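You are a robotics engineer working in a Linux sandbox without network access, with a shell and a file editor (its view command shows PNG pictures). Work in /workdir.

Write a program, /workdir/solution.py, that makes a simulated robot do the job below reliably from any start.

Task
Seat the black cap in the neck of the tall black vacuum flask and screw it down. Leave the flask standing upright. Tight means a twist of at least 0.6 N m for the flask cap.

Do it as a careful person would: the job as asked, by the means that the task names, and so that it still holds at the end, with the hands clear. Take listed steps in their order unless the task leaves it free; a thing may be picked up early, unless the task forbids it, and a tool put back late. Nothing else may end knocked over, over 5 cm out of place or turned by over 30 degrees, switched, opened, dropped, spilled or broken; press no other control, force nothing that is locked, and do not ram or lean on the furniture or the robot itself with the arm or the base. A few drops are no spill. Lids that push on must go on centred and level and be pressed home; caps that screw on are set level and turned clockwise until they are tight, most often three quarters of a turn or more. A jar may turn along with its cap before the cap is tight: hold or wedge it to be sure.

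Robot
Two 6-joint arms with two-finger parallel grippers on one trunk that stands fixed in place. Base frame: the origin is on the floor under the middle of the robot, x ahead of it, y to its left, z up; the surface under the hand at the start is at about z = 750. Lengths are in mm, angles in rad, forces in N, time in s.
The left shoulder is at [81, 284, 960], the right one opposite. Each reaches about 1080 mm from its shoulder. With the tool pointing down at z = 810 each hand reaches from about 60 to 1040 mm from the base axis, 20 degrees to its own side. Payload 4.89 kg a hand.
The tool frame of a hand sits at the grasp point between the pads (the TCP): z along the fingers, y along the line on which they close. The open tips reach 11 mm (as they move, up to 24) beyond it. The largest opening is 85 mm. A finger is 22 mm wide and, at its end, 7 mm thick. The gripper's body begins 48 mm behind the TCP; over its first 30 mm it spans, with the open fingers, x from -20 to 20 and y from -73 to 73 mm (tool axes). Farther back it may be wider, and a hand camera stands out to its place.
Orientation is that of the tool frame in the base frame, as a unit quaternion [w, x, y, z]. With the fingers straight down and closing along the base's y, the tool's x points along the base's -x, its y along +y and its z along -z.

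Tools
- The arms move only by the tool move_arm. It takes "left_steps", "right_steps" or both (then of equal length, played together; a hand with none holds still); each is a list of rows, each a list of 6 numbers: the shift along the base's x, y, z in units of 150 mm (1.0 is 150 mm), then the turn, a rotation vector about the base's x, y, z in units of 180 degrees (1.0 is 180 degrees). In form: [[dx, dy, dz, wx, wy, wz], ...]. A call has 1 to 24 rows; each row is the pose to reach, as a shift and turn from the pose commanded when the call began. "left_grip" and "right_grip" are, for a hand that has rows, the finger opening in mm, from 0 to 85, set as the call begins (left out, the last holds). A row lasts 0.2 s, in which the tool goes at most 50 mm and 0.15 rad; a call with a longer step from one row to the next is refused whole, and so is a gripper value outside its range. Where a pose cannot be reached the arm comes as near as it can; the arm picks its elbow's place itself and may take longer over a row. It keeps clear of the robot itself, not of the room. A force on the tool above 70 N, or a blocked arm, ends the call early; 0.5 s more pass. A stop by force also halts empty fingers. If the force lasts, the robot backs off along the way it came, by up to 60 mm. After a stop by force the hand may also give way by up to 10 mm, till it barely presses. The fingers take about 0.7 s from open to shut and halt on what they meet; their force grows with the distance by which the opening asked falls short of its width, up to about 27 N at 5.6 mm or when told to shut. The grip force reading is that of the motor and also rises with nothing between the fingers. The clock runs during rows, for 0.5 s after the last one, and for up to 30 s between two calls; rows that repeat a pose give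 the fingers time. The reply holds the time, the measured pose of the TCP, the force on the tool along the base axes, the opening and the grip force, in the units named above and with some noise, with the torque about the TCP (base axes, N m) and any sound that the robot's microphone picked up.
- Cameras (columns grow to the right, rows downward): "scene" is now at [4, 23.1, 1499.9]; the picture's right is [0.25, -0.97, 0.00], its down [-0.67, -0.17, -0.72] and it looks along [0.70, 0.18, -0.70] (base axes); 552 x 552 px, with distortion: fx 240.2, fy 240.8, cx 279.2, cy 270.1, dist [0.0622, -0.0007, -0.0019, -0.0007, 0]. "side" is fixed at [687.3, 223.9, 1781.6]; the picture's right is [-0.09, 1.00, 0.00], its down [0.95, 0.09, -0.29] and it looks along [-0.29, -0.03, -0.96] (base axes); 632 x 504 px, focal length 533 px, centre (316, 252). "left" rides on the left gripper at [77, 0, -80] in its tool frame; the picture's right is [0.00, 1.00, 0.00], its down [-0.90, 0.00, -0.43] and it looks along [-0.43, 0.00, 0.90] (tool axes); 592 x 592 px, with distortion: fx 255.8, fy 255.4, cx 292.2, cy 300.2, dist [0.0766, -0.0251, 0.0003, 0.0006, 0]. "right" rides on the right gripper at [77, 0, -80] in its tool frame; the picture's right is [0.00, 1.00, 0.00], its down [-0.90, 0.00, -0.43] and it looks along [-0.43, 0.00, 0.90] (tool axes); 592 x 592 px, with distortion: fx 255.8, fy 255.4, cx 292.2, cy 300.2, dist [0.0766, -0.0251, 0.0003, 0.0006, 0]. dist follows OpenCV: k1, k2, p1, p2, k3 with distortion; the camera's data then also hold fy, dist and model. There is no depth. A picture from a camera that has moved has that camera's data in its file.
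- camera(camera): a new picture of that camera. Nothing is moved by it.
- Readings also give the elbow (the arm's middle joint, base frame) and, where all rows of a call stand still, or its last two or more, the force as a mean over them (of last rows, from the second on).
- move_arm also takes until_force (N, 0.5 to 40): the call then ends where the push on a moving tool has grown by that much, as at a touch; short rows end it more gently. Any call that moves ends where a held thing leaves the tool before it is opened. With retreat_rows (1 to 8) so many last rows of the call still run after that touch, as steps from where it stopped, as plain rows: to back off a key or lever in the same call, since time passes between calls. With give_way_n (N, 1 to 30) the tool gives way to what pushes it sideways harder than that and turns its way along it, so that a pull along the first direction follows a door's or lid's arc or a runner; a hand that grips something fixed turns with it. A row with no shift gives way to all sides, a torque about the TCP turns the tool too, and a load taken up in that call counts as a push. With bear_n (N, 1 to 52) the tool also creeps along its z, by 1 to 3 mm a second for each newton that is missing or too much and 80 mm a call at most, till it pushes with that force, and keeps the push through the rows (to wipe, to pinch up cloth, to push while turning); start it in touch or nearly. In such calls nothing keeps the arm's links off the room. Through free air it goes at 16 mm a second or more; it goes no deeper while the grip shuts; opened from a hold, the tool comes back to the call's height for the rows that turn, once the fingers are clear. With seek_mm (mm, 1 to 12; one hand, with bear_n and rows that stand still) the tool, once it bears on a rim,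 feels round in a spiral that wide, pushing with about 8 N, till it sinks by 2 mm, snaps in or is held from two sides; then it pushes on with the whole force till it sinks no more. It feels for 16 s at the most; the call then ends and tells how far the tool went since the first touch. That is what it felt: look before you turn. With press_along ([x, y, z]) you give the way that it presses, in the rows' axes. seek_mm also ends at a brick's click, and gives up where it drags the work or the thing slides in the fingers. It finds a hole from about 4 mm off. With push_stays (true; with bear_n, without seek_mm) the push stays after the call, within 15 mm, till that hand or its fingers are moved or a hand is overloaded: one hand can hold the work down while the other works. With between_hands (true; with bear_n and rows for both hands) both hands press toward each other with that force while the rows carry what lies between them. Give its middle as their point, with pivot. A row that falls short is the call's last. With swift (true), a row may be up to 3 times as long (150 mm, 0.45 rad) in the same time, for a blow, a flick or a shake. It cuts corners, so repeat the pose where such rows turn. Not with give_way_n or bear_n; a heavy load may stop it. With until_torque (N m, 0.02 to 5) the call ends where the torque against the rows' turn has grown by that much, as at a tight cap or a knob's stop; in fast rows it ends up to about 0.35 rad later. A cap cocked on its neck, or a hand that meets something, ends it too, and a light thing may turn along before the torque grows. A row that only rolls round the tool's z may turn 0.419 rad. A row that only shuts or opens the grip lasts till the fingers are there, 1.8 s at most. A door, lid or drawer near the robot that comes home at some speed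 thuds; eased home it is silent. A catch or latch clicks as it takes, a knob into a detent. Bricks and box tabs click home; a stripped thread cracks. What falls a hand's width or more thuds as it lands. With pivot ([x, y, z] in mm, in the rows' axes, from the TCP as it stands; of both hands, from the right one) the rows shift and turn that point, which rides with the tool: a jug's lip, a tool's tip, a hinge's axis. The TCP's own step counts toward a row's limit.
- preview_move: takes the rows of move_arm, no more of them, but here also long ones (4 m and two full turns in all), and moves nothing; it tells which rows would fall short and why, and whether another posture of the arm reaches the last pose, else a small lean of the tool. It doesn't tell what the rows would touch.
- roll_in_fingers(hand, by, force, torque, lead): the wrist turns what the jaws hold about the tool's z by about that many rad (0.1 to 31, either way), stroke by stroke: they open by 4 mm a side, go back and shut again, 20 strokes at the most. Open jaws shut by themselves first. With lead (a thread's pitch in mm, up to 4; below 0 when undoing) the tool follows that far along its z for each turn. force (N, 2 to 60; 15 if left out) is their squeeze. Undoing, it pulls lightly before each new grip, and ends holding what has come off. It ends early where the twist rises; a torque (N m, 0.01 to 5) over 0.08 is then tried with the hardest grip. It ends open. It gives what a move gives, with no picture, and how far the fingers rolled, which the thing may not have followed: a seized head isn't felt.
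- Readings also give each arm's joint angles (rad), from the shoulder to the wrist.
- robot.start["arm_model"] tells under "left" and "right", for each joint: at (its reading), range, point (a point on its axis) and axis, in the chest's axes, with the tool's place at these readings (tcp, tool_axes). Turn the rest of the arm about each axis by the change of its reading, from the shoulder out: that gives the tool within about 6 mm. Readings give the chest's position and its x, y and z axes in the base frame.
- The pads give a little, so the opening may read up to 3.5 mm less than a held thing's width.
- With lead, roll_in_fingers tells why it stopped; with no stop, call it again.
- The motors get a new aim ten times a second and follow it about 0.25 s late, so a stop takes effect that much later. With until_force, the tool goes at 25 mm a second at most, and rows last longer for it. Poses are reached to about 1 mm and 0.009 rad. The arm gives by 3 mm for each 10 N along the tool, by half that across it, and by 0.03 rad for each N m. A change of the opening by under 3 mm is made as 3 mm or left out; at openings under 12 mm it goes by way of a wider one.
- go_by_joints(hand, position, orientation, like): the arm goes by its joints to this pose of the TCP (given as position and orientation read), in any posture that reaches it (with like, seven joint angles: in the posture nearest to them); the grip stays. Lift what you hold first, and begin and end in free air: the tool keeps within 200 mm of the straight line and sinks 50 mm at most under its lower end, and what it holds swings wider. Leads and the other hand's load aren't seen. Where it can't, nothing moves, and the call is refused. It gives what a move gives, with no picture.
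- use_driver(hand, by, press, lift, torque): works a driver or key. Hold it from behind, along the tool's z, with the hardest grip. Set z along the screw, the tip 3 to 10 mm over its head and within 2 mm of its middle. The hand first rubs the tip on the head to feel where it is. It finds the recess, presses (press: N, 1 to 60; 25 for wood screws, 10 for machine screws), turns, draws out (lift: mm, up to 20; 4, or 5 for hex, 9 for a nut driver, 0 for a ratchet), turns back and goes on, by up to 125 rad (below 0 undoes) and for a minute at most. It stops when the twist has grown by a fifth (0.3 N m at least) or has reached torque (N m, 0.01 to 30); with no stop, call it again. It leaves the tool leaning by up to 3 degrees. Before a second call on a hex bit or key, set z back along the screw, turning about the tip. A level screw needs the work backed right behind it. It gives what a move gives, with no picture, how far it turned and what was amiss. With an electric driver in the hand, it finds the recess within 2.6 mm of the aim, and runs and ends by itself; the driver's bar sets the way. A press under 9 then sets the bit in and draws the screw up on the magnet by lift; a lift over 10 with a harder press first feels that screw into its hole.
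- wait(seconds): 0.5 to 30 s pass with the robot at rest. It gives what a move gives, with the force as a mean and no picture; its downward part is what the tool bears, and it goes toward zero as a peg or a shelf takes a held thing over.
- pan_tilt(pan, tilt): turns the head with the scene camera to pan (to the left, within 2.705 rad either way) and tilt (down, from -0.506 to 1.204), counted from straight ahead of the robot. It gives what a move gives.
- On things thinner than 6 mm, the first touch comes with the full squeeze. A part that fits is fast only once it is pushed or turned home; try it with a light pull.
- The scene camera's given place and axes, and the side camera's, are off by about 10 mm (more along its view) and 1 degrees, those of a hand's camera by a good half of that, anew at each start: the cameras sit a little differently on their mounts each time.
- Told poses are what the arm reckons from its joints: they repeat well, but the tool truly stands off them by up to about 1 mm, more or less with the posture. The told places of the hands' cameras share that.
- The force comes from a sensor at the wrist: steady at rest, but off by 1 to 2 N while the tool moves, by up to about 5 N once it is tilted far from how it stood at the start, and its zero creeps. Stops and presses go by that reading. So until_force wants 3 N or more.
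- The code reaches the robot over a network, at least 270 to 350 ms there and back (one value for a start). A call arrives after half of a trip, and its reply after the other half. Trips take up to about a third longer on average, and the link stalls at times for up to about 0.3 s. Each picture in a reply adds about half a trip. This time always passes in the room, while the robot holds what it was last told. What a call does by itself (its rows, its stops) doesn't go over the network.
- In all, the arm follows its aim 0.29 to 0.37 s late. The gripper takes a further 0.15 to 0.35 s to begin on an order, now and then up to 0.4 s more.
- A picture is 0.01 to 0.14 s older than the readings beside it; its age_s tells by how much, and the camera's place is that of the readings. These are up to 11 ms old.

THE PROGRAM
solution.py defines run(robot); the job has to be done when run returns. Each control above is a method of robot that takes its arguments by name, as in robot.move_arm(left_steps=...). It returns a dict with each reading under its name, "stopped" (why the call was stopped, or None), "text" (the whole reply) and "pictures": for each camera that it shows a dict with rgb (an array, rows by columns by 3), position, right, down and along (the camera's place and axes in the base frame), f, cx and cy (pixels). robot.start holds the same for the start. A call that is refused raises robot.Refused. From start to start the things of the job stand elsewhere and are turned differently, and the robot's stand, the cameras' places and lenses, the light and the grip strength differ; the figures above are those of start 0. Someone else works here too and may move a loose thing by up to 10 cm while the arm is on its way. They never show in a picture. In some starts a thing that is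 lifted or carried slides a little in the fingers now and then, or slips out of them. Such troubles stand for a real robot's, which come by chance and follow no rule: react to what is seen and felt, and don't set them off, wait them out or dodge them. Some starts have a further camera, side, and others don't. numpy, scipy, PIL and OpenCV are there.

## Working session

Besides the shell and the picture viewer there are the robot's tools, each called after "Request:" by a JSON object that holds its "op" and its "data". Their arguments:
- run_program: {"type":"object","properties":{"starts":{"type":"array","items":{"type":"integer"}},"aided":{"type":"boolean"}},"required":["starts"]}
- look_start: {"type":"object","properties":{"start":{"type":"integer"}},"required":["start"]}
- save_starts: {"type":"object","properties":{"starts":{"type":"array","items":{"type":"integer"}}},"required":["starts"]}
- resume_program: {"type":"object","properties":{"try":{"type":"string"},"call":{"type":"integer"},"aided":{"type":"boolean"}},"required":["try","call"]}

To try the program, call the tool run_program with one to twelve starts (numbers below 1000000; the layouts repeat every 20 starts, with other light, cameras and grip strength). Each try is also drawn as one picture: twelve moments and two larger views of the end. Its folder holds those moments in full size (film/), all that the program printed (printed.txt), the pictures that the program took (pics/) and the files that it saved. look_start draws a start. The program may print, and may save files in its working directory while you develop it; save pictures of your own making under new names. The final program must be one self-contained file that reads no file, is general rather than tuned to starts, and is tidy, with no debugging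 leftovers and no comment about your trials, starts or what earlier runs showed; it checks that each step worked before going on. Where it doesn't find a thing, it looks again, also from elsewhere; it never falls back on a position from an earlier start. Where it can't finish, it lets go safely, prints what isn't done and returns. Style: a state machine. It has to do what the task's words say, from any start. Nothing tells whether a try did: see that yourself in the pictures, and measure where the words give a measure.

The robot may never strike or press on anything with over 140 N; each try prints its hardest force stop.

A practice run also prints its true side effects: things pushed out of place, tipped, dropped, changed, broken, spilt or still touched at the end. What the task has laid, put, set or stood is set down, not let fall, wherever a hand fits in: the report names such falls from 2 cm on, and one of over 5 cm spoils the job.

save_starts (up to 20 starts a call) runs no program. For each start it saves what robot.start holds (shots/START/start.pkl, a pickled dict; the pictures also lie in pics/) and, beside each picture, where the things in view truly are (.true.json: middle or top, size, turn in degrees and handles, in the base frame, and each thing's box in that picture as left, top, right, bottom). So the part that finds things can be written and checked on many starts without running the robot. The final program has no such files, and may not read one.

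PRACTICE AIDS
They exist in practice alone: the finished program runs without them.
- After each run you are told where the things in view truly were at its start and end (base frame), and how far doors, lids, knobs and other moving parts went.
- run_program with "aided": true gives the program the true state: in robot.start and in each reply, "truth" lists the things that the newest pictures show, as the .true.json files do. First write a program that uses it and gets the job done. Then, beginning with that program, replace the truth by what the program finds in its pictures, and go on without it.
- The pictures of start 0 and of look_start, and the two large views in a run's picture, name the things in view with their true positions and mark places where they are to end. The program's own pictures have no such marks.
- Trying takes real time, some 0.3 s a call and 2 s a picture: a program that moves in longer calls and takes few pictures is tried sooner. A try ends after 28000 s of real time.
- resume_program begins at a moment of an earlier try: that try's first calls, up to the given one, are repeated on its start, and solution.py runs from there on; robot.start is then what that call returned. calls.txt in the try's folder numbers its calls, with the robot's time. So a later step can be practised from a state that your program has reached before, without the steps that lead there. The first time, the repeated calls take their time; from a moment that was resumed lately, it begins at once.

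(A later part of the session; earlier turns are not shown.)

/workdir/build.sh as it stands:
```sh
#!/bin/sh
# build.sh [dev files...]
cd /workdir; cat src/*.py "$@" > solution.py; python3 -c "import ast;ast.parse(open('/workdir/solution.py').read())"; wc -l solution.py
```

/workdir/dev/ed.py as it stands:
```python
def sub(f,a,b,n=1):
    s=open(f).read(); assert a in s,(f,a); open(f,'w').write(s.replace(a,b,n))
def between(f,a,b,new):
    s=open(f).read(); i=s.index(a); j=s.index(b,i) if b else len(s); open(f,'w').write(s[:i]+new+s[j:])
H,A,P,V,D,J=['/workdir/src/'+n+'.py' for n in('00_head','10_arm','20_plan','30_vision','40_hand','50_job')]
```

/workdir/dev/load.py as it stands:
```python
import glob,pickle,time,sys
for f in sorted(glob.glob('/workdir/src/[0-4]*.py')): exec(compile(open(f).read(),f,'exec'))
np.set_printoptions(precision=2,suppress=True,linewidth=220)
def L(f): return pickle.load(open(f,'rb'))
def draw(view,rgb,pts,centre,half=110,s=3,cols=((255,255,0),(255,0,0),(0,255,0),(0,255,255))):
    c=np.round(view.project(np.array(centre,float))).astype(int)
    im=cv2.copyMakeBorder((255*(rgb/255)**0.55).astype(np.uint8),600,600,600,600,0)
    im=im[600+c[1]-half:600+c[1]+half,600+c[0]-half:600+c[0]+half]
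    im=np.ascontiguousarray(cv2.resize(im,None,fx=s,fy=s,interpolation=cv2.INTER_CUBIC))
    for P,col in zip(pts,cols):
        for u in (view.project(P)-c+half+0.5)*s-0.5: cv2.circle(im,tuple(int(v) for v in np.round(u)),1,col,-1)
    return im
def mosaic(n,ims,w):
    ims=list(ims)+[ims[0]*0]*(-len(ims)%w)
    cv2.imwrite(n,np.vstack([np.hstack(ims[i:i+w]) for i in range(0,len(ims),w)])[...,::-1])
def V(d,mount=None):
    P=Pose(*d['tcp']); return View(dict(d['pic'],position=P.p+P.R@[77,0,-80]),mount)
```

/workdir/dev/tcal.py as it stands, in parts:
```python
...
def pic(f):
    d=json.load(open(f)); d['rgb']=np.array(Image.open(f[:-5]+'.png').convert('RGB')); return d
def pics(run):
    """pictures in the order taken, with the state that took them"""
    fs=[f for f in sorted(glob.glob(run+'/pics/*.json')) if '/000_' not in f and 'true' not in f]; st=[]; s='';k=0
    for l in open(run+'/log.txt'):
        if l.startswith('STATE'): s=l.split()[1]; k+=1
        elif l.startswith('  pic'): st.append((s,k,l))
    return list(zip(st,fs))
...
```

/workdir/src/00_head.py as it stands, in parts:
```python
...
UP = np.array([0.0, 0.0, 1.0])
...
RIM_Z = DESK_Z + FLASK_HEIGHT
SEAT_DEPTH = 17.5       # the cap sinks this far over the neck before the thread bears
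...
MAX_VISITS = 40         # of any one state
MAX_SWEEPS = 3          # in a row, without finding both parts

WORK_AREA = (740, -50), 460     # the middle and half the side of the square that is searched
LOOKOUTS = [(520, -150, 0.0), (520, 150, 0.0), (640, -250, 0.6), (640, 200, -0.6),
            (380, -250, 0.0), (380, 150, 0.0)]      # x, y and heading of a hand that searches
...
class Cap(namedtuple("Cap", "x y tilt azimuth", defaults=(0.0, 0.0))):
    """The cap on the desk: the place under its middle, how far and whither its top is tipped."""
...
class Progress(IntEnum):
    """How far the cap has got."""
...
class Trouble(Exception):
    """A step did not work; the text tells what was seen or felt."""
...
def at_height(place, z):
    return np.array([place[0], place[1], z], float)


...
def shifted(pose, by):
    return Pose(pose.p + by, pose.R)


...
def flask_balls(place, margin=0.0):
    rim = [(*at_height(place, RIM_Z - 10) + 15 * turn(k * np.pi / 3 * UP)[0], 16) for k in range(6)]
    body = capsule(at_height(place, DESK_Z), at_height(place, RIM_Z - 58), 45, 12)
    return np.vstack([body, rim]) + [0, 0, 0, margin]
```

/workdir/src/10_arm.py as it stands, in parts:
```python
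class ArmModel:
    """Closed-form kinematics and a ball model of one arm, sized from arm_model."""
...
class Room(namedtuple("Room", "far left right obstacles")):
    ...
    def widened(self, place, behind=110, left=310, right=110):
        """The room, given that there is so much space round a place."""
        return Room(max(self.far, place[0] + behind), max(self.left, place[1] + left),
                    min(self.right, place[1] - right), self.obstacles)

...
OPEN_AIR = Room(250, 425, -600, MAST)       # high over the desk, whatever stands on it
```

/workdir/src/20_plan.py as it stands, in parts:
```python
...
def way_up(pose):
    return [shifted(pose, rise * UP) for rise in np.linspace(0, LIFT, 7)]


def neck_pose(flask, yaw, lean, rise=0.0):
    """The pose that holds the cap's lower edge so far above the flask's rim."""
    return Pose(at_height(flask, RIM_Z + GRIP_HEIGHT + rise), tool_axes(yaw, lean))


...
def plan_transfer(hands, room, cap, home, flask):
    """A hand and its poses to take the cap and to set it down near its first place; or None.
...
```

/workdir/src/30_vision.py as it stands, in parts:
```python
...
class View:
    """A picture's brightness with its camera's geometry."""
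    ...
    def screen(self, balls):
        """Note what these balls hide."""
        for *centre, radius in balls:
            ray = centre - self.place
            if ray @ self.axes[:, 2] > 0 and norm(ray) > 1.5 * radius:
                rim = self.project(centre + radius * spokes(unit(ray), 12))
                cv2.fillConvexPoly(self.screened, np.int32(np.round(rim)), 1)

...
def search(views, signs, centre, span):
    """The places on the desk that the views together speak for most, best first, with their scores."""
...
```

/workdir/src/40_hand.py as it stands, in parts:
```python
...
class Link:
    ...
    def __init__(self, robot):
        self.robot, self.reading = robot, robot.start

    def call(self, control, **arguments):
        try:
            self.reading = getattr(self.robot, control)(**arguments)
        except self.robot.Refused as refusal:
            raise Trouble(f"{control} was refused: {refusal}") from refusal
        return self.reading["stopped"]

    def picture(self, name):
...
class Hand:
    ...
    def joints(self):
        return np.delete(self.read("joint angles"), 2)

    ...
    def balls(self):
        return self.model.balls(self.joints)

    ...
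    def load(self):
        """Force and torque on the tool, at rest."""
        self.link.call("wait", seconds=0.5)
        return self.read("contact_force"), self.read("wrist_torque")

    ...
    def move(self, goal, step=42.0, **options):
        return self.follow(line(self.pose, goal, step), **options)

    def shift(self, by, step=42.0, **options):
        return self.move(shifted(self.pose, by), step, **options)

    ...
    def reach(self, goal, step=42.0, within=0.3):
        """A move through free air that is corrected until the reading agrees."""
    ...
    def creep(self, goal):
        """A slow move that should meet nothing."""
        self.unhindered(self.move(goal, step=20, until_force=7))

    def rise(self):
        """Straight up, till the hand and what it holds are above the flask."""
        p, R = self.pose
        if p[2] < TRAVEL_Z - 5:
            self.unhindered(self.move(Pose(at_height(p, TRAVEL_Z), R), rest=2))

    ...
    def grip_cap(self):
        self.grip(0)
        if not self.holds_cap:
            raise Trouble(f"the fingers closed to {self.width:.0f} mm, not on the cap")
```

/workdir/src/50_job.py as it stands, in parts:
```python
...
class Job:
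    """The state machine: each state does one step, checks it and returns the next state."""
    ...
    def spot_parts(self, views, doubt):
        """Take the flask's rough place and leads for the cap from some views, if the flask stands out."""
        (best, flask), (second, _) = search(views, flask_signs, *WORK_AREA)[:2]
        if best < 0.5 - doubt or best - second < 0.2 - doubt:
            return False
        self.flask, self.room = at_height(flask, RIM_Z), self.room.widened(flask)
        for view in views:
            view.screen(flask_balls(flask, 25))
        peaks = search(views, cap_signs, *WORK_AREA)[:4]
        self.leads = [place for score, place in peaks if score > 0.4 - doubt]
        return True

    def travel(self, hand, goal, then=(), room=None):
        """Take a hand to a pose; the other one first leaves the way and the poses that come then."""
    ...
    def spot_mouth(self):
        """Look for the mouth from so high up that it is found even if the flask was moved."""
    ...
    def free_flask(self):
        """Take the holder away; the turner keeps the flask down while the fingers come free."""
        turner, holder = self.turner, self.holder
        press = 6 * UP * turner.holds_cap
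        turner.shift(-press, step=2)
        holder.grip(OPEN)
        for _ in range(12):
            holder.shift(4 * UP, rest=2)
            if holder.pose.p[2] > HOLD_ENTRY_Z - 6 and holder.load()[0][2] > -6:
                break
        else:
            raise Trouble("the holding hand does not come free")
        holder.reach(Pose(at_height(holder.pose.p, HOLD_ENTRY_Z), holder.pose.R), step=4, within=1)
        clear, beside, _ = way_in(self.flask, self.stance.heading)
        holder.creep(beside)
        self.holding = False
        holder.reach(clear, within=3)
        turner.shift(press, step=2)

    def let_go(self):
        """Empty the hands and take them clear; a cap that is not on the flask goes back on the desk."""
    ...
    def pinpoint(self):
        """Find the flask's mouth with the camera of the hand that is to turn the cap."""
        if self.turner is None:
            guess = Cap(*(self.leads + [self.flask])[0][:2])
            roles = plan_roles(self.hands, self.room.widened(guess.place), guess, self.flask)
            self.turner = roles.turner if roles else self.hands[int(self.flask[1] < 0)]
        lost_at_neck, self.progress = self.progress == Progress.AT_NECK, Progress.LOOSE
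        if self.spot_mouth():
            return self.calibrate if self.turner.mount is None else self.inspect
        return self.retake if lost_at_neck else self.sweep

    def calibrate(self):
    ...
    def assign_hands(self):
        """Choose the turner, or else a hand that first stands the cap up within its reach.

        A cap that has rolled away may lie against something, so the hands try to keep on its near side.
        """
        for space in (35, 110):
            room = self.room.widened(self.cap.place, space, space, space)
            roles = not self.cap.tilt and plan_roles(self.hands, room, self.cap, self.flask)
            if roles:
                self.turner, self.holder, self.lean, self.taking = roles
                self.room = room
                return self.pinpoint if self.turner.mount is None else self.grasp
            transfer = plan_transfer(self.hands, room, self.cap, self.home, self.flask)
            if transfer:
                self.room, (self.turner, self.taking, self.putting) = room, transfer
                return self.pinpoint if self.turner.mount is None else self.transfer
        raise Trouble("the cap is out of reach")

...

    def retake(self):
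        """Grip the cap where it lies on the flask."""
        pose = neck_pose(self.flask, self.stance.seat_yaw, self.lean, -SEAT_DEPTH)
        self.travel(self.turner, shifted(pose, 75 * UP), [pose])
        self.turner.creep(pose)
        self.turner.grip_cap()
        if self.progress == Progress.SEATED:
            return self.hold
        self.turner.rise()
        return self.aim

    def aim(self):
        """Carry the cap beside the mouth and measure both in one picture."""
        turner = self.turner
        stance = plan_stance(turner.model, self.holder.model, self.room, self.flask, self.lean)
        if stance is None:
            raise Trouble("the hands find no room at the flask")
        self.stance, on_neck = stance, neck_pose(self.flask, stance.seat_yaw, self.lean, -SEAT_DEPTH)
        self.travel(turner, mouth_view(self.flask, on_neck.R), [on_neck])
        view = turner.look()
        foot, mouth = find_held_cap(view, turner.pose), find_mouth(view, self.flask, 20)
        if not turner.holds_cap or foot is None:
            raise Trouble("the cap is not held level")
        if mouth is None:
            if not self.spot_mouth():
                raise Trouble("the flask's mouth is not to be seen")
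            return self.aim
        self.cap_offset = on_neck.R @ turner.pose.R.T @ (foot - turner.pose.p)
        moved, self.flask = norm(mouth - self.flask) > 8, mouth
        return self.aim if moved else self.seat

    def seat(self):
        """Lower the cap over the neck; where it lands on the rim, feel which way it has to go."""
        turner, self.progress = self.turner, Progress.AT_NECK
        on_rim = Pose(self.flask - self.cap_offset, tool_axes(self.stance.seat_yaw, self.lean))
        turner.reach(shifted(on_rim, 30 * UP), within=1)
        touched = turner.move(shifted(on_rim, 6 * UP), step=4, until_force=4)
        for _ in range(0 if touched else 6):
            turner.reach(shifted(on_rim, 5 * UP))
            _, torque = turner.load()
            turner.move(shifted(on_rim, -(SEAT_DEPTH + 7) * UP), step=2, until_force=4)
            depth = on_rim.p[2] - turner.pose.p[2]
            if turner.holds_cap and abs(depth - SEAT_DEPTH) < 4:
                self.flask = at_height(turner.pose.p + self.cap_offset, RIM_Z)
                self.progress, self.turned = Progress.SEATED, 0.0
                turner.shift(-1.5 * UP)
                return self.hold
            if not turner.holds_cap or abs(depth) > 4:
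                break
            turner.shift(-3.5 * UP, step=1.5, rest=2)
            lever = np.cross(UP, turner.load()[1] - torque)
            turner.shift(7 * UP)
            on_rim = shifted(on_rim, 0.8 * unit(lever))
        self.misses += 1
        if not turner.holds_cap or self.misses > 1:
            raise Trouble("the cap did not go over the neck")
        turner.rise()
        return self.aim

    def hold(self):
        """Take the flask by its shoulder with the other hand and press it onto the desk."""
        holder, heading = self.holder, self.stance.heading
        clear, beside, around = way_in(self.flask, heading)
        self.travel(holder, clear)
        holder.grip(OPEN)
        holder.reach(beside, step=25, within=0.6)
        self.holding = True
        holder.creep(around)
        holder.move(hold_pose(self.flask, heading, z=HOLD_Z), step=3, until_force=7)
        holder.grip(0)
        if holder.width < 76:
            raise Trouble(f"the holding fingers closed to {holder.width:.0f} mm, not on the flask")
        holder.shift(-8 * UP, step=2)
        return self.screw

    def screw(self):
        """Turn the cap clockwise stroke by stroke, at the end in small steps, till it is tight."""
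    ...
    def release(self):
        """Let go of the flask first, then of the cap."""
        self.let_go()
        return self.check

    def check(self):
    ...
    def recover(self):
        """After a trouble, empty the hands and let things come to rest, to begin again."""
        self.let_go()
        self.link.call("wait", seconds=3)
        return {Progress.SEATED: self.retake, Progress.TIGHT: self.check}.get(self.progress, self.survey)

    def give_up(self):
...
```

```bash
cd /workdir && cat > /tmp/t.py <<'E'
import sys,re
sys.path.insert(0,'/workdir/dev')
from tcal import *
P=pics('runs/030_start162')
ks=sorted({k for (s,k,l),f in P if s=='sweep'}); print(ks)
sel=[f for (s,k,l),f in P if k==ks[1]]
vs=[View(pic(f)) for f in sel]
for v in vs: v.screen(flask_balls(np.array([691,-197,750.]),25))
for sc,p in search(vs,cap_signs,(740,0),600)[:6]: print(round(sc,2),p)
ims=[cv2.resize((255*(pic(f)['rgb']/255)**0.5).astype(np.uint8),(500,500)) for f in sel if 'scene' not in f]
mosaic('/tmp/m.png',ims,3)
E
python3 /tmp/t.py
```

```text
[6, 21, 24, 27]
0.4 [780. 464. 750.]
0.23 [ 324. -544.  750.]
0.21 [ 940. -520.  750.]
0.14 [ 164. -512.  750.]
0.12 [ 948. -432.  750.]
0.11 [956. 112. 750.]
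```

View /tmp/m.png

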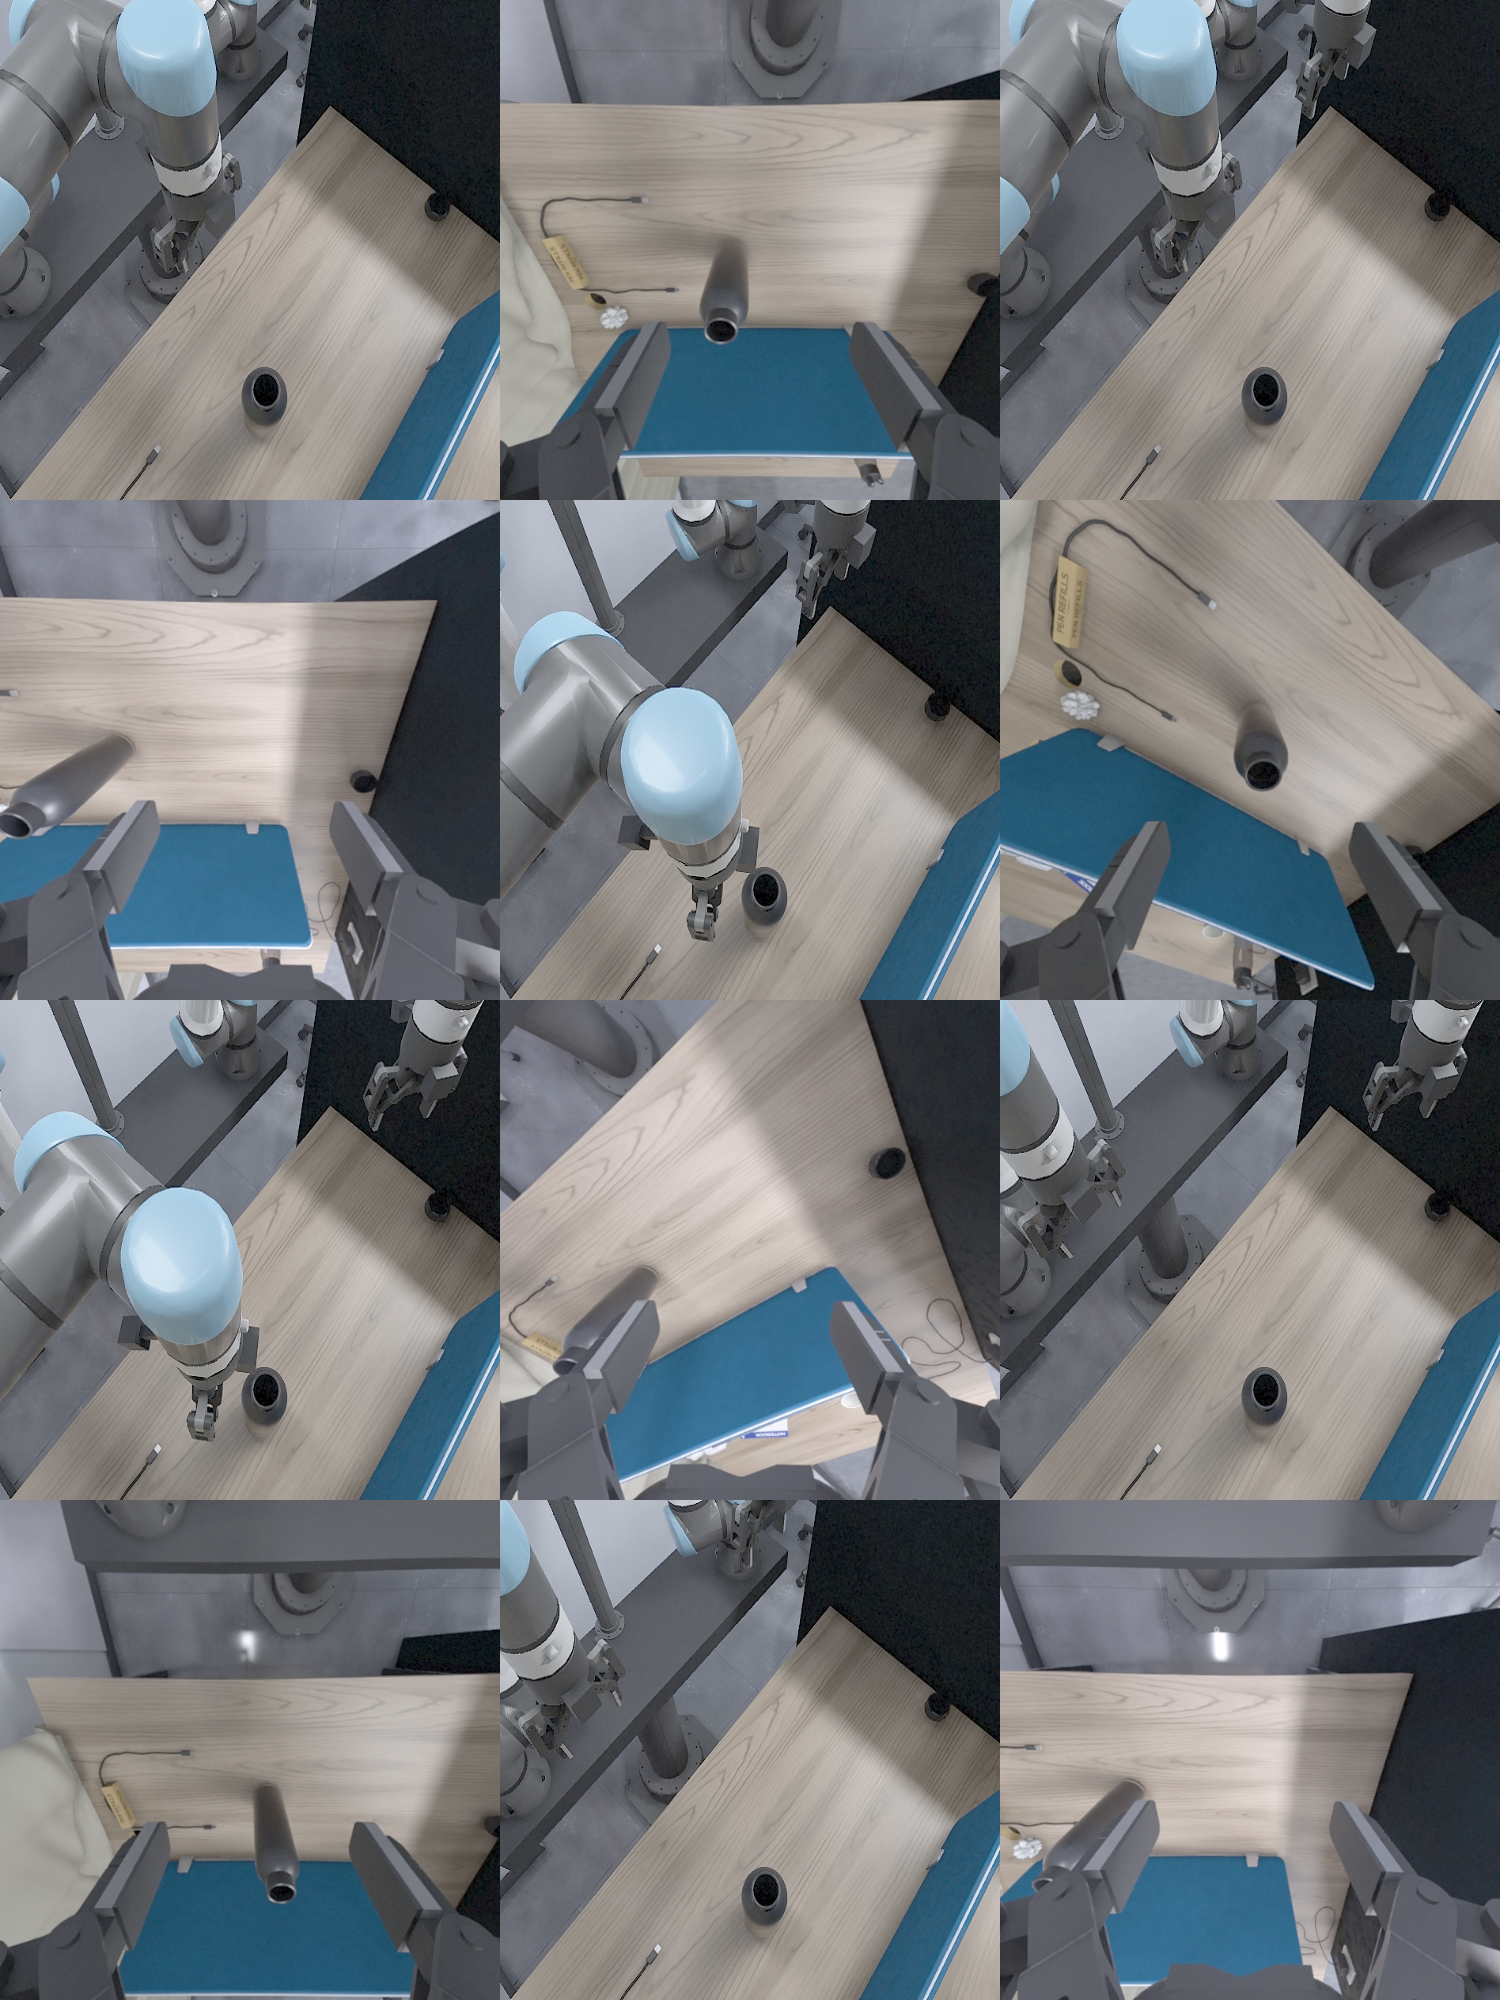

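```bash
cd /workdir && python3 - <<'E'
import sys; sys.path.insert(0,'dev')
from ed import *
sub(H,'''WORK_AREA = (740, -50), 460     # the middle and half the side of the square that is searched
''','''FLASK_AREA = (740, -50), 460    # the middle and half the side of the square that is searched
CAP_AREA = (830, 0), 560        # wider, as the cap can roll
''')
sub(J,'flask_signs, *WORK_AREA','flask_signs, *FLASK_AREA')
sub(J,'cap_signs, *WORK_AREA','cap_signs, *CAP_AREA')
sub(J,'''        lost_at_neck, self.progress = self.progress == Progress.AT_NECK, Progress.LOOSE
        if self.spot_mouth():
            return self.calibrate if self.turner.mount is None else self.inspect
        return self.retake if lost_at_neck else self.sweep
''','''        if not self.spot_mouth():
            return self.sweep
        return self.calibrate if self.turner.mount is None else self.inspect
''')
between(J,'    def retake(self):','    def aim(self):','''    def retake(self):
        """Grip the cap where it was left on the flask, unless the mouth is seen open."""
        reached, self.progress = self.progress, Progress.LOOSE
        if self.spot_mouth():
            return self.survey
        pose = neck_pose(self.flask, self.stance.seat_yaw, self.lean, -SEAT_DEPTH)
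        self.travel(self.turner, shifted(pose, 75 * UP), [pose])
        self.turner.creep(pose)
        self.turner.grip_cap()
        self.progress = reached
        if reached == Progress.SEATED:
            return self.hold
        self.turner.rise()
        return self.aim

''')
sub(J,'''                self.flask = at_height(turner.pose.p + self.cap_offset, RIM_Z)
                self.progress, self.turned = Progress.SEATED, 0.0
''','''                self.flask, self.turned = at_height(turner.pose.p + self.cap_offset, RIM_Z), 0.0
''')
sub(J,'''        holder.reach(beside, step=25, within=0.6)
''','''        holder.creep(beside)
        holder.reach(beside, within=0.6)
''')
sub(J,'''        holder.shift(-8 * UP, step=2)
        return self.screw
''','''        holder.shift(-8 * UP, step=2)
        self.progress = Progress.SEATED
        return self.screw
''')
sub(J,'''        return {Progress.SEATED: self.retake, Progress.TIGHT: self.check}.get(self.progress, self.survey)
''','''        return {Progress.LOOSE: self.survey, Progress.TIGHT: self.check}.get(self.progress, self.retake)
''')
E
grep -n "left the tool\|wait" runs/030_start162/calls.txt | sed -n 1,3p; grep -n -B1 -A6 "left the" runs/030_start162/calls.txt | cut -c1-160; ls shots | head -30; sed -n 200,210p runs/030_start162/log.txt | cut -c1-150
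```

```text
5:5 3.8 s wait
7:7 5.8 s wait
10:10 13.3 s wait
0
1
10
11
12
13
14
15
16
17
18
19
2
3
4
5
6
7
8
9
INJECT aim
STATE aim va [691.0, -197.0, 897.0] y-116.0 t0 cap [600.0, 120.0, 1117.0] y86.0 t0
   280.1 move r n15 [797.7, -106.0, 1140.9] w0.0 g34.3 F[-0.4, 0.7, -0.7] T[-0.09, -0.07, -0.01] STOP stopped in row 10 (right hand): the held thing l
TROUBLE the right hand was stopped in row 10 (right hand): the held thing left the tool
  cpu 0.2 flask [ 753.43 -268.71 1045.  ] cap [599.93 119.92   0.     0.  ] leads [(600, 119)] off None lean 0.0 right [ -6.92  21.43  21.43 -18.57] t
STATE recover va [691.0, -197.0, 897.0] y-116.0 t0 cap [600.0, 120.0, 1117.0] y86.0 t0
   282.5 move r n1 [797.8, -105.9, 1140.5] w85.2 g0.0 F[-0.8, 1.4, -0.6] T[-0.19, -0.12, -0.01] 
   286.3 wait r n0 [797.8, -105.9, 1140.5] w85.2 g0.1 F[-0.9, 1.6, -0.3] T[-0.23, -0.14, -0.02] 
  cpu 0.0 flask [ 753.43 -268.71 1045.  ] cap [599.93 119.92   0.     0.  ] leads [(600, 119)] off None lean 0.0 right [ -6.92  21.43  21.43 -18.57] t
STATE survey va [691.0, -197.0, 897.0] y-116.0 t0 cap [600.0, 120.0, 1117.0] y86.0 t0
  pic 62 scene va [691.0, -197.0, 897.0] y-116.0 t0 cap [600.0, 120.0, 1117.0] y86.0 t0
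```

```bash
cd /workdir && python3 - <<'E'
import sys; sys.path.insert(0,'dev')
from ed import *
sub(J,'''        holder.creep(beside)
        holder.reach(beside, within=0.6)
''','''        if holder.move(beside, step=20, until_force=7):
            holder.reach(clear, within=3)
            raise Trouble("the holding hand met something on its way down")
        holder.reach(beside, within=0.6)
''')
E
cat > dev/resume.py <<'E'
# ======== dev: resumed runs get the static part of the start from a saved start
SAVE.update(['inspect','survey','sweep','transfer','grasp'])
_run2=run
def run(robot):
    if 'arm_model' not in robot.start or 'scene' not in robot.start.get('pictures',{}):
        s=pickle.load(open(f'/workdir/shots/{LAYOUT}/start.pkl','rb')); print(sorted(robot.start))
        robot.start.setdefault('arm_model',s['arm_model']); robot.start['pictures']={k:None for k in CAMS}
    _run2(robot)
E
echo "LAYOUT=2; CAMS=['scene','side']" > /tmp/l.py; ./build.sh dev/harness.py /tmp/l.py dev/resume.py; grep -n " 28[0-9]\.[0-9] s" runs/030_start162/calls.txt
```

```text
1400 solution.py
162:162 280.1 s move_arm
163:163 282.5 s move_arm
164:164 286.3 s wait
165:165 286.8 s camera
166:166 287.5 s camera
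167:167 289.1 s wait
168:168 289.4 s camera
```

Request:
{"op": "resume_program", "data": {"try": "030_start162", "call": 164, "aided": true}}

```text
start 162: the program ran to its end; ended at 2137 s after 921 calls; force stops 2, the hardest at 70 N; side effects: flask/cap tipped; picture: runs/031_start162/film.png
truly, at the start (base frame, mm): vacuum flask middle [691.0, -197.0, 897.0], turned -116.0 degrees
truly, at the end (base frame, mm): vacuum flask middle [691.0, -197.0, 897.0], turned -116.0 degrees; used paper cup middle [940.0, 690.0, 1281.0], turned 160.0 degrees; flask cap middle [776.0, 473.0, 773.0], turned -7.0 degrees
in row 9 (left hand): the arm was blocked
transfer: the left hand was stopped in row 4 (left hand): the arm was blocked (forearm on something outside)
inspect: the left hand was stopped in row 3 (left hand): the force on the tool passed its limit at 70 N (the readings are from after the stop)
inspect: the left hand was stopped in row 9 (left hand): the arm was blocked
inspect: the left hand was stopped in row 9 (left hand): the arm was blocked
inspect: the left hand was stopped in row 9 (left hand): the arm was blocked (forearm on something outside)
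transfer: the left hand was stopped in row 4 (left hand): the arm was blocked (forearm on something outside)
transfer: the left hand was stopped in row 4 (left hand): the arm was blocked (forearm on something outside)
inspect: the left hand was stopped in row 9 (left hand): the arm was blocked
transfer: the left hand was stopped in row 4 (left hand): the arm was blocked (forearm on something outside)
transfer: the left hand was stopped in row 4 (left hand): the arm was blocked (forearm on something outside)
inspect: the left hand was stopped in row 9 (left hand): the arm was blocked
transfer: the left hand was stopped in row 4 (left hand): the arm was blocked (forearm on something outside)
inspect: the left hand was stopped in row 9 (left hand): the arm was blocked
Not done: the cap is neither seated on the flask nor screwed down.
surv pinp cali insp assi tran reco surv pinp insp reco surv pinp insp assi tran reco surv pinp insp assi tran reco surv pinp insp reco surv pinp insp assi tran reco surv pinp insp assi tran reco surv pinp insp assi tran reco surv pinp insp assi tran reco surv pinp insp assi tran reco surv pinp insp reco surv pinp insp assi tran reco surv pinp insp assi tran reco surv pinp insp assi tran reco surv pinp insp reco surv pinp insp reco surv pinp insp reco surv pinp insp reco surv pinp insp reco surv pinp insp assi tran reco surv pinp insp assi tran reco surv pinp insp reco surv pinp insp assi tran reco surv pinp insp assi tran reco surv pinp insp reco surv pinp insp reco surv pinp insp reco surv pinp insp assi tran reco surv pinp insp reco surv pinp insp reco surv pinp insp reco surv pinp insp reco surv pinp insp assi tran reco surv pinp insp assi tran reco surv pinp insp reco surv pinp insp assi tran reco surv pinp insp assi tran reco surv pinp insp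 reco surv pinp insp assi tran reco surv pinp insp reco give 2136.7 va [691.0, -197.0, 897.0] y-116.0 t0 cap [776.0, 473.0, 773.0] y-7.0 t180
```

```bash
cd /workdir && grep -n -E "STATE|STOP|TROUBLE|cpu" runs/031_start162/log.txt | sed -n 1,44p | cut -c1-230; grep -n -B6 -m1 "STOP" runs/031_start162/log.txt | cut -c1-200;  grep -n -B4 "passed its" runs/031_start162/log.txt | cut -c1-200 | head -12; head -5 runs/031_start162/printed.txt
```

```text
3:STATE survey va [691.0, -197.0, 897.0] y-116.0 t0
10:  cpu 1.7 flask [ 688. -206. 1045.] cap None leads [(782, 472)] off None lean None None None turned 0.0
11:STATE pinpoint va [691.0, -197.0, 897.0] y-116.0 t0
16:  cpu 1.0 flask [ 686.37 -193.72 1045.  ] cap None leads [(782, 472)] off None lean None left None turned 0.0
17:STATE calibrate va [691.0, -197.0, 897.0] y-116.0 t0
43:  cpu 3.0 flask [ 690.64 -196.37 1045.  ] cap None leads [(782, 472)] off None lean None left None turned 0.0
44:STATE inspect va [691.0, -197.0, 897.0] y-116.0 t0
54:  cpu 4.6 flask [ 690.64 -196.37 1045.  ] cap [775.87 473.22 180.     0.  ] leads [(775, 473)] off None lean None left None turned 0.0
55:STATE assign_hands va [691.0, -197.0, 897.0] y-116.0 t0 cap [776.0, 473.0, 773.0] y-7.0 t180
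56:  cpu 2.4 flask [ 690.64 -196.37 1045.  ] cap [775.87 473.22 180.     0.  ] leads [(775, 473)] off None lean None left None turned 0.0
57:STATE transfer va [691.0, -197.0, 897.0] y-116.0 t0 cap [776.0, 473.0, 773.0] y-7.0 t180
62:   380.3 move l n12 [775.4, 469.4, 1075.1] w85.2 g0.0 F[-0.4, -1.7, -0.1] T[0.21, 0.01, 0.02] STOP stopped in row 4 (left hand): the arm was blocked (forearm o
63:TROUBLE the left hand was stopped in row 4 (left hand): the arm was blocked (forearm on something outside)
64:  cpu 0.4 flask [ 690.64 -196.37 1045.  ] cap [775.87 473.22 180.     0.  ] leads [(775, 473)] off None lean None left None turned 0.0
65:STATE recover va [691.0, -197.0, 897.0] y-116.0 t0 cap [776.0, 473.0, 773.0] y-7.0 t180
69:  cpu 0.0 flask [ 690.64 -196.37 1045.  ] cap [775.87 473.22 180.     0.  ] leads [(775, 473)] off None lean None left None turned 0.0
70:STATE survey va [691.0, -197.0, 897.0] y-116.0 t0 cap [776.0, 473.0, 773.0] y-7.0 t180
77:  cpu 1.6 flask [ 696. -198. 1045.] cap [775.87 473.22 180.     0.  ] leads [(782, 472)] off None lean None left None turned 0.0
78:STATE pinpoint va [691.0, -197.0, 897.0] y-116.0 t0 cap [776.0, 473.0, 773.0] y-7.0 t180
82:  cpu 0.4 flask [ 690.43 -195.8  1045.  ] cap [775.87 473.22 180.     0.  ] leads [(782, 472)] off None lean None left None turned 0.0
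83:STATE inspect va [691.0, -197.0, 897.0] y-116.0 t0 cap [776.0, 473.0, 773.0] y-7.0 t180
90:   415.1 move l n10 [724.6, 437.3, 1129.1] w85.2 g0.0 F[0.1, -1.4, 1.6] T[0.15, 0.17, 0.11] STOP stopped in row 9 (left hand): the arm was blocked; the comma
91:TROUBLE the left hand was stopped in row 9 (left hand): the arm was blocked
92:  cpu 0.4 flask [ 690.43 -195.8  1045.  ] cap [775.87 473.22 180.     0.  ] leads [(782, 472)] off None lean None left None turned 0.0
93:STATE recover va [691.0, -197.0, 897.0] y-116.0 t0 cap [776.0, 473.0, 773.0] y-7.0 t180
96:  cpu 0.0 flask [ 690.43 -195.8  1045.  ] cap [775.87 473.22 180.     0.  ] leads [(782, 472)] off None lean None left None turned 0.0
97:STATE survey va [691.0, -197.0, 897.0] y-116.0 t0 cap [776.0, 473.0, 773.0] y-7.0 t180
104:  cpu 1.3 flask [ 696. -198. 1045.] cap [775.87 473.22 180.     0.  ] leads [(782, 480)] off None lean None left None turned 0.0
105:STATE pinpoint va [691.0, -197.0, 897.0] y-116.0 t0 cap [776.0, 473.0, 773.0] y-7.0 t180
109:  cpu 0.5 flask [ 690.42 -195.87 1045.  ] cap [775.87 473.22 180.     0.  ] leads [(782, 480)] off None lean None left None turned 0.0
110:STATE inspect va [691.0, -197.0, 897.0] y-116.0 t0 cap [776.0, 473.0, 773.0] y-7.0 t180
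120:  cpu 4.5 flask [ 690.42 -195.87 1045.  ] cap [775.99 474.04 180.     0.  ] leads [(775, 474)] off None lean None left None turned 0.0
121:STATE assign_hands va [691.0, -197.0, 897.0] y-116.0 t0 cap [776.0, 473.0, 773.0] y-7.0 t180
122:  cpu 2.5 flask [ 690.42 -195.87 1045.  ] cap [775.99 474.04 180.     0.  ] leads [(775, 474)] off None lean None left None turned 0.0
123:STATE transfer va [691.0, -197.0, 897.0] y-116.0 t0 cap [776.0, 473.0, 773.0] y-7.0 t180
128:   470.1 move l n12 [777.3, 464.7, 1078.2] w85.2 g0.0 F[-0.6, -1.0, 0.1] T[0.11, -0.06, -0.02] STOP stopped in row 4 (left hand): the arm was blocked (forearm o
129:TROUBLE the left hand was stopped in row 4 (left hand): the arm was blocked (forearm on something outside)
130:  cpu 0.4 flask [ 690.42 -195.87 1045.  ] cap [775.99 474.04 180.     0.  ] leads [(775, 474)] off None lean None left None turned 0.0
131:STATE recover va [691.0, -197.0, 897.0] y-116.0 t0 cap [776.0, 473.0, 773.0] y-7.0 t180
135:  cpu 0.0 flask [ 690.42 -195.87 1045.  ] cap [775.99 474.04 180.     0.  ] leads [(775, 474)] off None lean None left None turned 0.0
136:STATE survey va [691.0, -197.0, 897.0] y-116.0 t0 cap [776.0, 473.0, 773.0] y-7.0 t180
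143:  cpu 1.3 flask [ 696. -198. 1045.] cap [775.99 474.04 180.     0.  ] leads [(782, 480)] off None lean None left None turned 0.0
144:STATE pinpoint va [691.0, -197.0, 897.0] y-116.0 t0 cap [776.0, 473.0, 773.0] y-7.0 t180
148:  cpu 0.4 flask [ 690.5  -195.96 1045.  ] cap [775.99 474.04 180.     0.  ] leads [(782, 480)] off None lean None left None turned 0.0
56-  cpu 2.4 flask [ 690.64 -196.37 1045.  ] cap [775.87 473.22 180.     0.  ] leads [(775, 473)] off None lean None left None turned 0.0
57-STATE transfer va [691.0, -197.0, 897.0] y-116.0 t0 cap [776.0, 473.0, 773.0] y-7.0 t180
58-   373.1 move l n12 [775.5, 473.6, 1122.9] w85.2 g0.1 F[0.4, -1.8, 0.0] T[0.22, 0.06, 0.06] 
59-   374.3 move l n1 [775.5, 473.4, 1123.0] w85.2 g0.1 F[0.4, -2.1, 0.2] T[0.26, 0.09, 0.05] 
60-   375.8 wait l n0 [775.5, 473.4, 1123.0] w85.2 g0.0 F[0.3, -1.8, 0.1] T[0.22, 0.04, 0.04] 
61-  pic 18 left va [691.0, -197.0, 897.0] y-116.0 t0 cap [776.0, 473.0, 773.0] y-7.0 t180
62:   380.3 move l n12 [775.4, 469.4, 1075.1] w85.2 g0.0 F[-0.4, -1.7, -0.1] T[0.21, 0.01, 0.02] STOP stopped in row 4 (left hand): the arm was blocked (forearm o
906-  1525.0 move l n8 [521.6, 475.0, 1121.4] w82.8 g0.0 F[8.4, -20.1, 1.6] T[0.94, 0.32, 0.04] 
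907-  1526.5 wait l n0 [521.6, 475.1, 1121.3] w82.8 g0.0 F[8.5, -20.1, 1.7] T[0.93, 0.34, 0.02] 
908-  pic 221 left va [691.0, -197.0, 897.0] y-116.0 t0 cap [776.0, 473.0, 773.0] y-7.0 t180
909-  1528.6 move l n13 [543.7, 475.1, 1140.5] w85.2 g0.1 F[0.2, -4.8, 0.9] T[0.27, 0.02, 0.08] STOP stopped in row 3 (left hand): the force on the tool passed i
910:TROUBLE the left hand was stopped in row 3 (left hand): the force on the tool passed its limit at 70 N (the readings are from after the stop)
--
999-  1649.0 move l n8 [513.8, 475.1, 1121.4] w83.1 g0.1 F[7.3, -17.2, 0.3] T[0.8, 0.26, 0.07] 
1000-  1650.4 wait l n0 [513.8, 475.1, 1121.4] w83.1 g0.0 F[7.4, -17.2, 0.4] T[0.82, 0.28, 0.05] 
1001-  pic 244 left va [691.0, -197.0, 897.0] y-116.0 t0 cap [776.0, 473.0, 773.0] y-7.0 t180
1002-  1652.4 move l n10 [524.8, 474.8, 1124.7] w85.2 g0.1 F[-0.4, -3.3, 0.9] T[0.27, -0.02, 0.07] STOP stopped in row 3 (left hand): the force on the tool passed i
1003:TROUBLE the left hand was stopped in row 3 (left hand): the force on the tool passed its limit at 70 N (the readings are from after the stop)
['arm_model', 'chest axes', 'chest position', 'head pan, tilt', 'left_contact_force', 'left_elbow', 'left_grip_force', 'left_grip_width', 'left_joint angles', 'left_mean force', 'left_orientation', 'left_position', 'left_wrist_torque', 'pictures', 'right_contact_force', 'right_elbow', 'right_grip_force', 'right_grip_width', 'right_joint angles', 'right_mean force', 'right_orientation', 'right_position', 'right_wrist_torque', 'stopped', 'text', 'time_s', 'truth']
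transfer: the left hand was stopped in row 4 (left hand): the arm was blocked (forearm on something outside)
inspect: the left hand was stopped in row 9 (left hand): the arm was blocked
transfer: the left hand was stopped in row 4 (left hand): the arm was blocked (forearm on something outside)
transfer: the left hand was stopped in row 4 (left hand): the arm was blocked (forearm on something outside)
```

View /workdir/runs/031_start162/film.png

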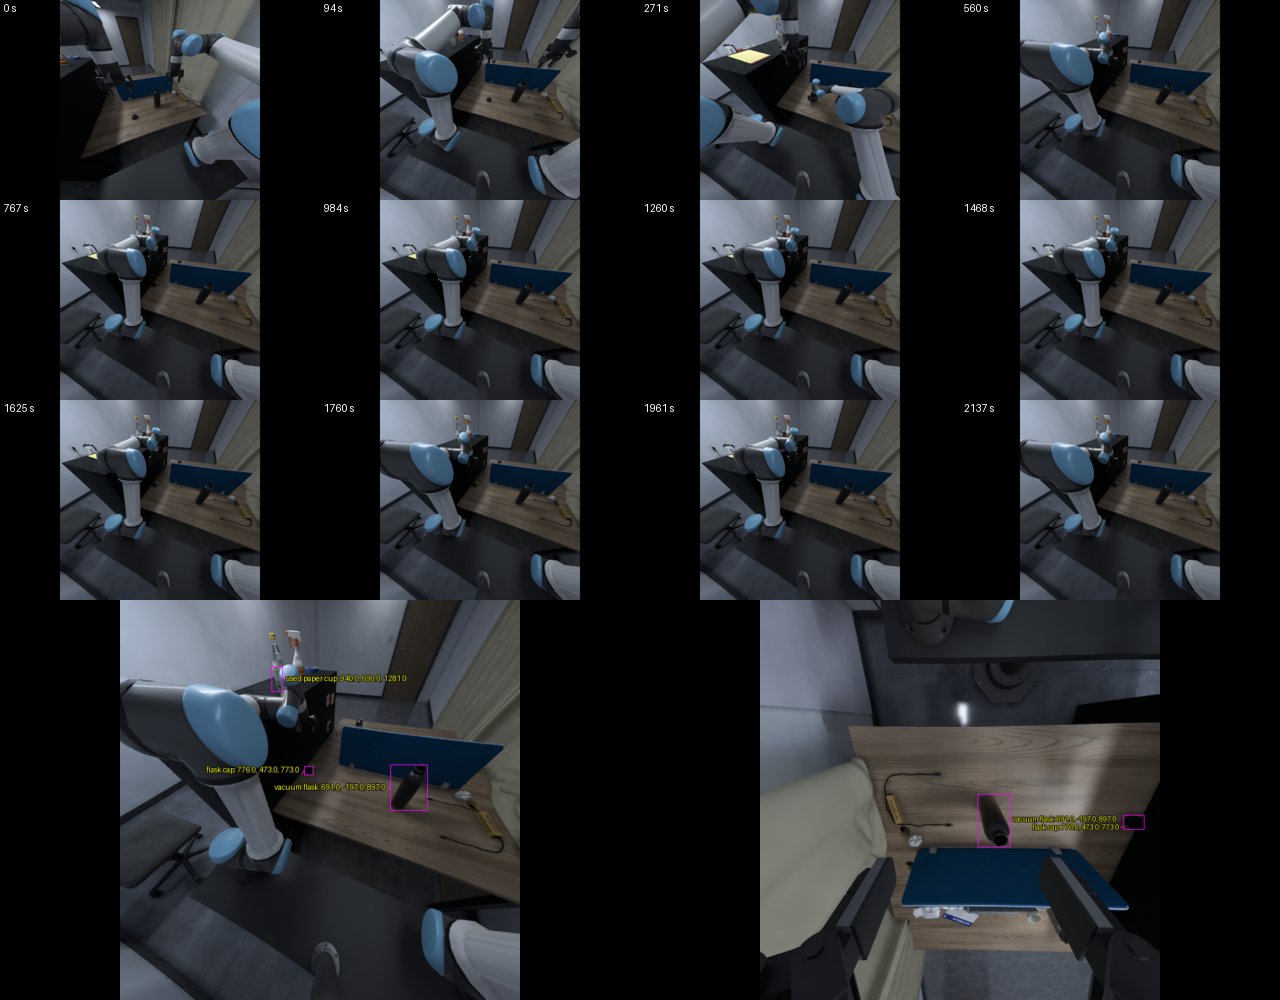

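```bash
cd /workdir && python3 - <<'E'
import sys; sys.path.insert(0,'dev')
from ed import *
sub(H,'''MAX_SWEEPS = 3 ''','''MAX_BUMPS = 2           # moves ended by a blocked arm or the robot's force limit
MAX_SWEEPS = 3 ''')
sub(D,'''        self.robot, self.reading = robot, robot.start
''','''        self.robot, self.reading, self.bumps = robot, robot.start, 0
''')
sub(D,'''        return self.reading["stopped"]
''','''        stopped = self.reading["stopped"]
        self.bumps += any(sign in (stopped or "") for sign in ("was blocked", "passed its limit"))
        return stopped
''')
sub(J,'''        self.let_go()
        self.link.call("wait", seconds=3)
''','''        if self.link.bumps >= MAX_BUMPS:
            return self.give_up
        self.let_go()
        self.link.call("wait", seconds=3)
''')
E
cat >> /tmp/l.py <<'E'
def _init2(self,robot,_o=Job.__init__):
    _o(self,robot); self.home=np.array([600.,120,750]); self.room=self.room.widened(self.home,behind=200); self.turner=self.hands[1]
Job.__init__=_init2
E
./build.sh dev/harness.py /tmp/l.py dev/resume.py
```

```text
1408 solution.py
```

Request:
{"op": "resume_program", "data": {"try": "030_start162", "call": 164, "aided": true}}

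```text
start 162: the program ran to its end; ended at 512 s after 117 calls; force stops 0; side effects: flask/cap tipped; picture: runs/032_start162/film.png
truly, at the start (base frame, mm): vacuum flask middle [691.0, -197.0, 897.0], turned -116.0 degrees
truly, at the end (base frame, mm): vacuum flask middle [691.0, -197.0, 897.0], turned -116.0 degrees; used paper cup middle [940.0, 690.0, 1281.0], turned 160.0 degrees; flask cap middle [776.0, 473.0, 773.0], turned -7.0 degrees
['arm_model', 'chest axes', 'chest position', 'head pan, tilt', 'left_contact_force', 'left_elbow', 'left_grip_force', 'left_grip_width', 'left_joint angles', 'left_mean force', 'left_orientation', 'left_position', 'left_wrist_torque', 'pictures', 'right_contact_force', 'right_elbow', 'right_grip_force', 'right_grip_width', 'right_joint angles', 'right_mean force', 'right_orientation', 'right_position', 'right_wrist_torque', 'stopped', 'text', 'time_s', 'truth']
transfer: the left hand was stopped in row 2 (left hand): the arm was blocked (forearm on something outside)
transfer: the left hand was stopped in row 2 (left hand): the arm was blocked (forearm on something outside)
Not done: the cap is neither seated on the flask nor screwed down.
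surv pinp cali insp assi pinp cali insp assi tran reco surv pinp insp assi tran reco give 511.7 va [691.0, -197.0, 897.0] y-116.0 t0 cap [776.0, 473.0, 773.0] y-7.0 t180
```

```bash
cd /workdir && grep -n -B6 -m1 "STOP" runs/032_start162/log.txt | cut -c1-220; cat > /tmp/t.py <<'E'
import sys
sys.path.insert(0,'/workdir/dev')
from load import *
s=L('shots/2/start.pkl')
class Hd: pass
hands=[]
for n in('left','right'):
    h=Hd(); h.name=n; h.model=ArmModel(n,s['arm_model'][n],s['chest position']); h.mount=1; hands.append(h)
fl=np.array([691,-197,1045.]); home=np.array([600,120,750.]); cap=Cap(776,473,np.pi)
room=OPEN_AIR.widened(fl).widened(home,behind=200)
for space in(35,60,110):
    r=room.widened(cap.place,space,space,space); t=plan_transfer(hands,r,cap,home,fl)
    print(space,r[:3],t and (t[0].name,t[1].p,t[1].R[:,2],t[1].R[:,0]))
    if t:
        for p in way_up(t[1])[::3]:
            b=t[0].model.balls(t[0].model.joints(p)); k=np.argsort(-(b[:,1]+b[:,3]))[:2]; low=b[b[:,2]-b[:,3]<1240]; print('  ',p.p[2],b[k].round().tolist(),(low[:,1]+low[:,3]).max())
for k in (2,3,4):
    f=sorted(glob.glob(f'shots/{k}/pics/*.true.json'))
E
python3 /tmp/t.py; python3 - <<'E'
import pickle,glob,numpy as np
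f=sorted(glob.glob('/workdir/runs/032_start162/*transfer*pkl'))[0]; d=pickle.load(open(f,'rb')); print(f,d['tcp']); b=d['balls'][:57]; print(b[14:33].round())
E
```

```text
101-  cpu 1.7 flask [ 690.66 -196.43 1045.  ] cap [776.35 473.76 180.     0.  ] leads [(776, 473)] off None lean None left None turned 0.0
102-STATE transfer va [691.0, -197.0, 897.0] y-116.0 t0 cap [776.0, 473.0, 773.0] y-7.0 t180
103-   447.4 move l n13 [776.1, 473.8, 1122.7] w85.2 g0.0 F[0.1, -2.9, 1.0] T[0.24, 0.13, 0.17] 
104-   448.7 move l n1 [776.1, 473.9, 1122.7] w85.2 g0.0 F[0.1, -3.0, 0.8] T[0.27, 0.12, 0.19] 
105-   450.0 wait l n0 [776.0, 473.9, 1122.7] w85.2 g0.0 F[0.1, -3.0, 0.7] T[0.27, 0.12, 0.19] 
106-  pic 30 left va [691.0, -197.0, 897.0] y-116.0 t0 cap [776.0, 473.0, 773.0] y-7.0 t180
107:   453.4 move l n12 [776.0, 465.5, 1103.3] w85.2 g0.0 F[0.1, -3.4, 0.8] T[0.28, 0.15, 0.19] STOP stopped in row 2 (left hand): the arm was blocked (forearm o
35 (np.float64(811.0), np.float64(508.0), -600) None
60 (np.float64(836.0), np.float64(533.0), -600) ('left', array([776. , 473. , 777.3]), array([ 0.38,  0.54, -0.75]), array([0.43, 0.62, 0.66]))
   777.3 [[585.0, 481.0, 911.0, 42.0], [739.0, 500.0, 776.0, 13.0]] 523.3248673414244
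   949.8 [[585.0, 481.0, 1084.0, 42.0], [739.0, 500.0, 948.0, 13.0]] 523.3248673414244
   1122.3 [[585.0, 481.0, 1256.0, 42.0], [739.0, 500.0, 1121.0, 13.0]] 523.3248673414244
110 (np.float64(886.0), np.float64(583.0), -600) ('left', array([776. , 473. , 777.3]), array([ 0.41,  0.41, -0.82]), array([-0.58, -0.58, -0.57]))
   777.3 [[570.0, 508.0, 927.0, 42.0], [573.0, 488.0, 927.0, 40.0]] 549.6983481102229
   949.8 [[570.0, 508.0, 1099.0, 42.0], [573.0, 488.0, 1099.0, 40.0]] 549.6983481102229
   1122.3 [[570.0, 508.0, 1272.0, 42.0], [573.0, 488.0, 1272.0, 40.0]] 549.6983481102229
/workdir/runs/032_start162/30_transfer_left.pkl (array([ 776. ,  473.9, 1122.7]), array([[-0.57777131, -0.70578763,  0.40993187],
       [-0.580767  ,  0.70839522,  0.40110585],
       [-0.57348933, -0.00632745, -0.81918859]]))
[[ 195.  433. 1363.   40.]
 [ 229.  438. 1354.   40.]
 [ 264.  443. 1346.   40.]
 [ 298.  448. 1338.   40.]
 [ 332.  453. 1330.   40.]
 [ 367.  459. 1321.   40.]
 [ 401.  464. 1313.   40.]
 [ 435.  469. 1305.   40.]
 [ 469.  474. 1297.   40.]
 [ 504.  479. 1288.   40.]
 [ 538.  484. 1280.   40.]
 [ 572.  489. 1272.   40.]
 [ 569.  509. 1272.   42.]
 [ 574.  480. 1272.   42.]
 [ 578.  451. 1272.   42.]
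 [ 582.  422. 1272.   42.]
 [ 587.  393. 1272.   42.]
 [ 591.  364. 1272.   42.]
 [ 591.  364. 1272.   42.]]
```

```bash
cd /workdir && python3 - <<'E'
import sys; sys.path.insert(0,'dev')
from ed import *
sub(J,'for space in (35, 110):','for space in (35, 55, 80, 110):')
E
./build.sh dev/harness.py /tmp/l.py dev/resume.py
```

```text
1408 solution.py
```

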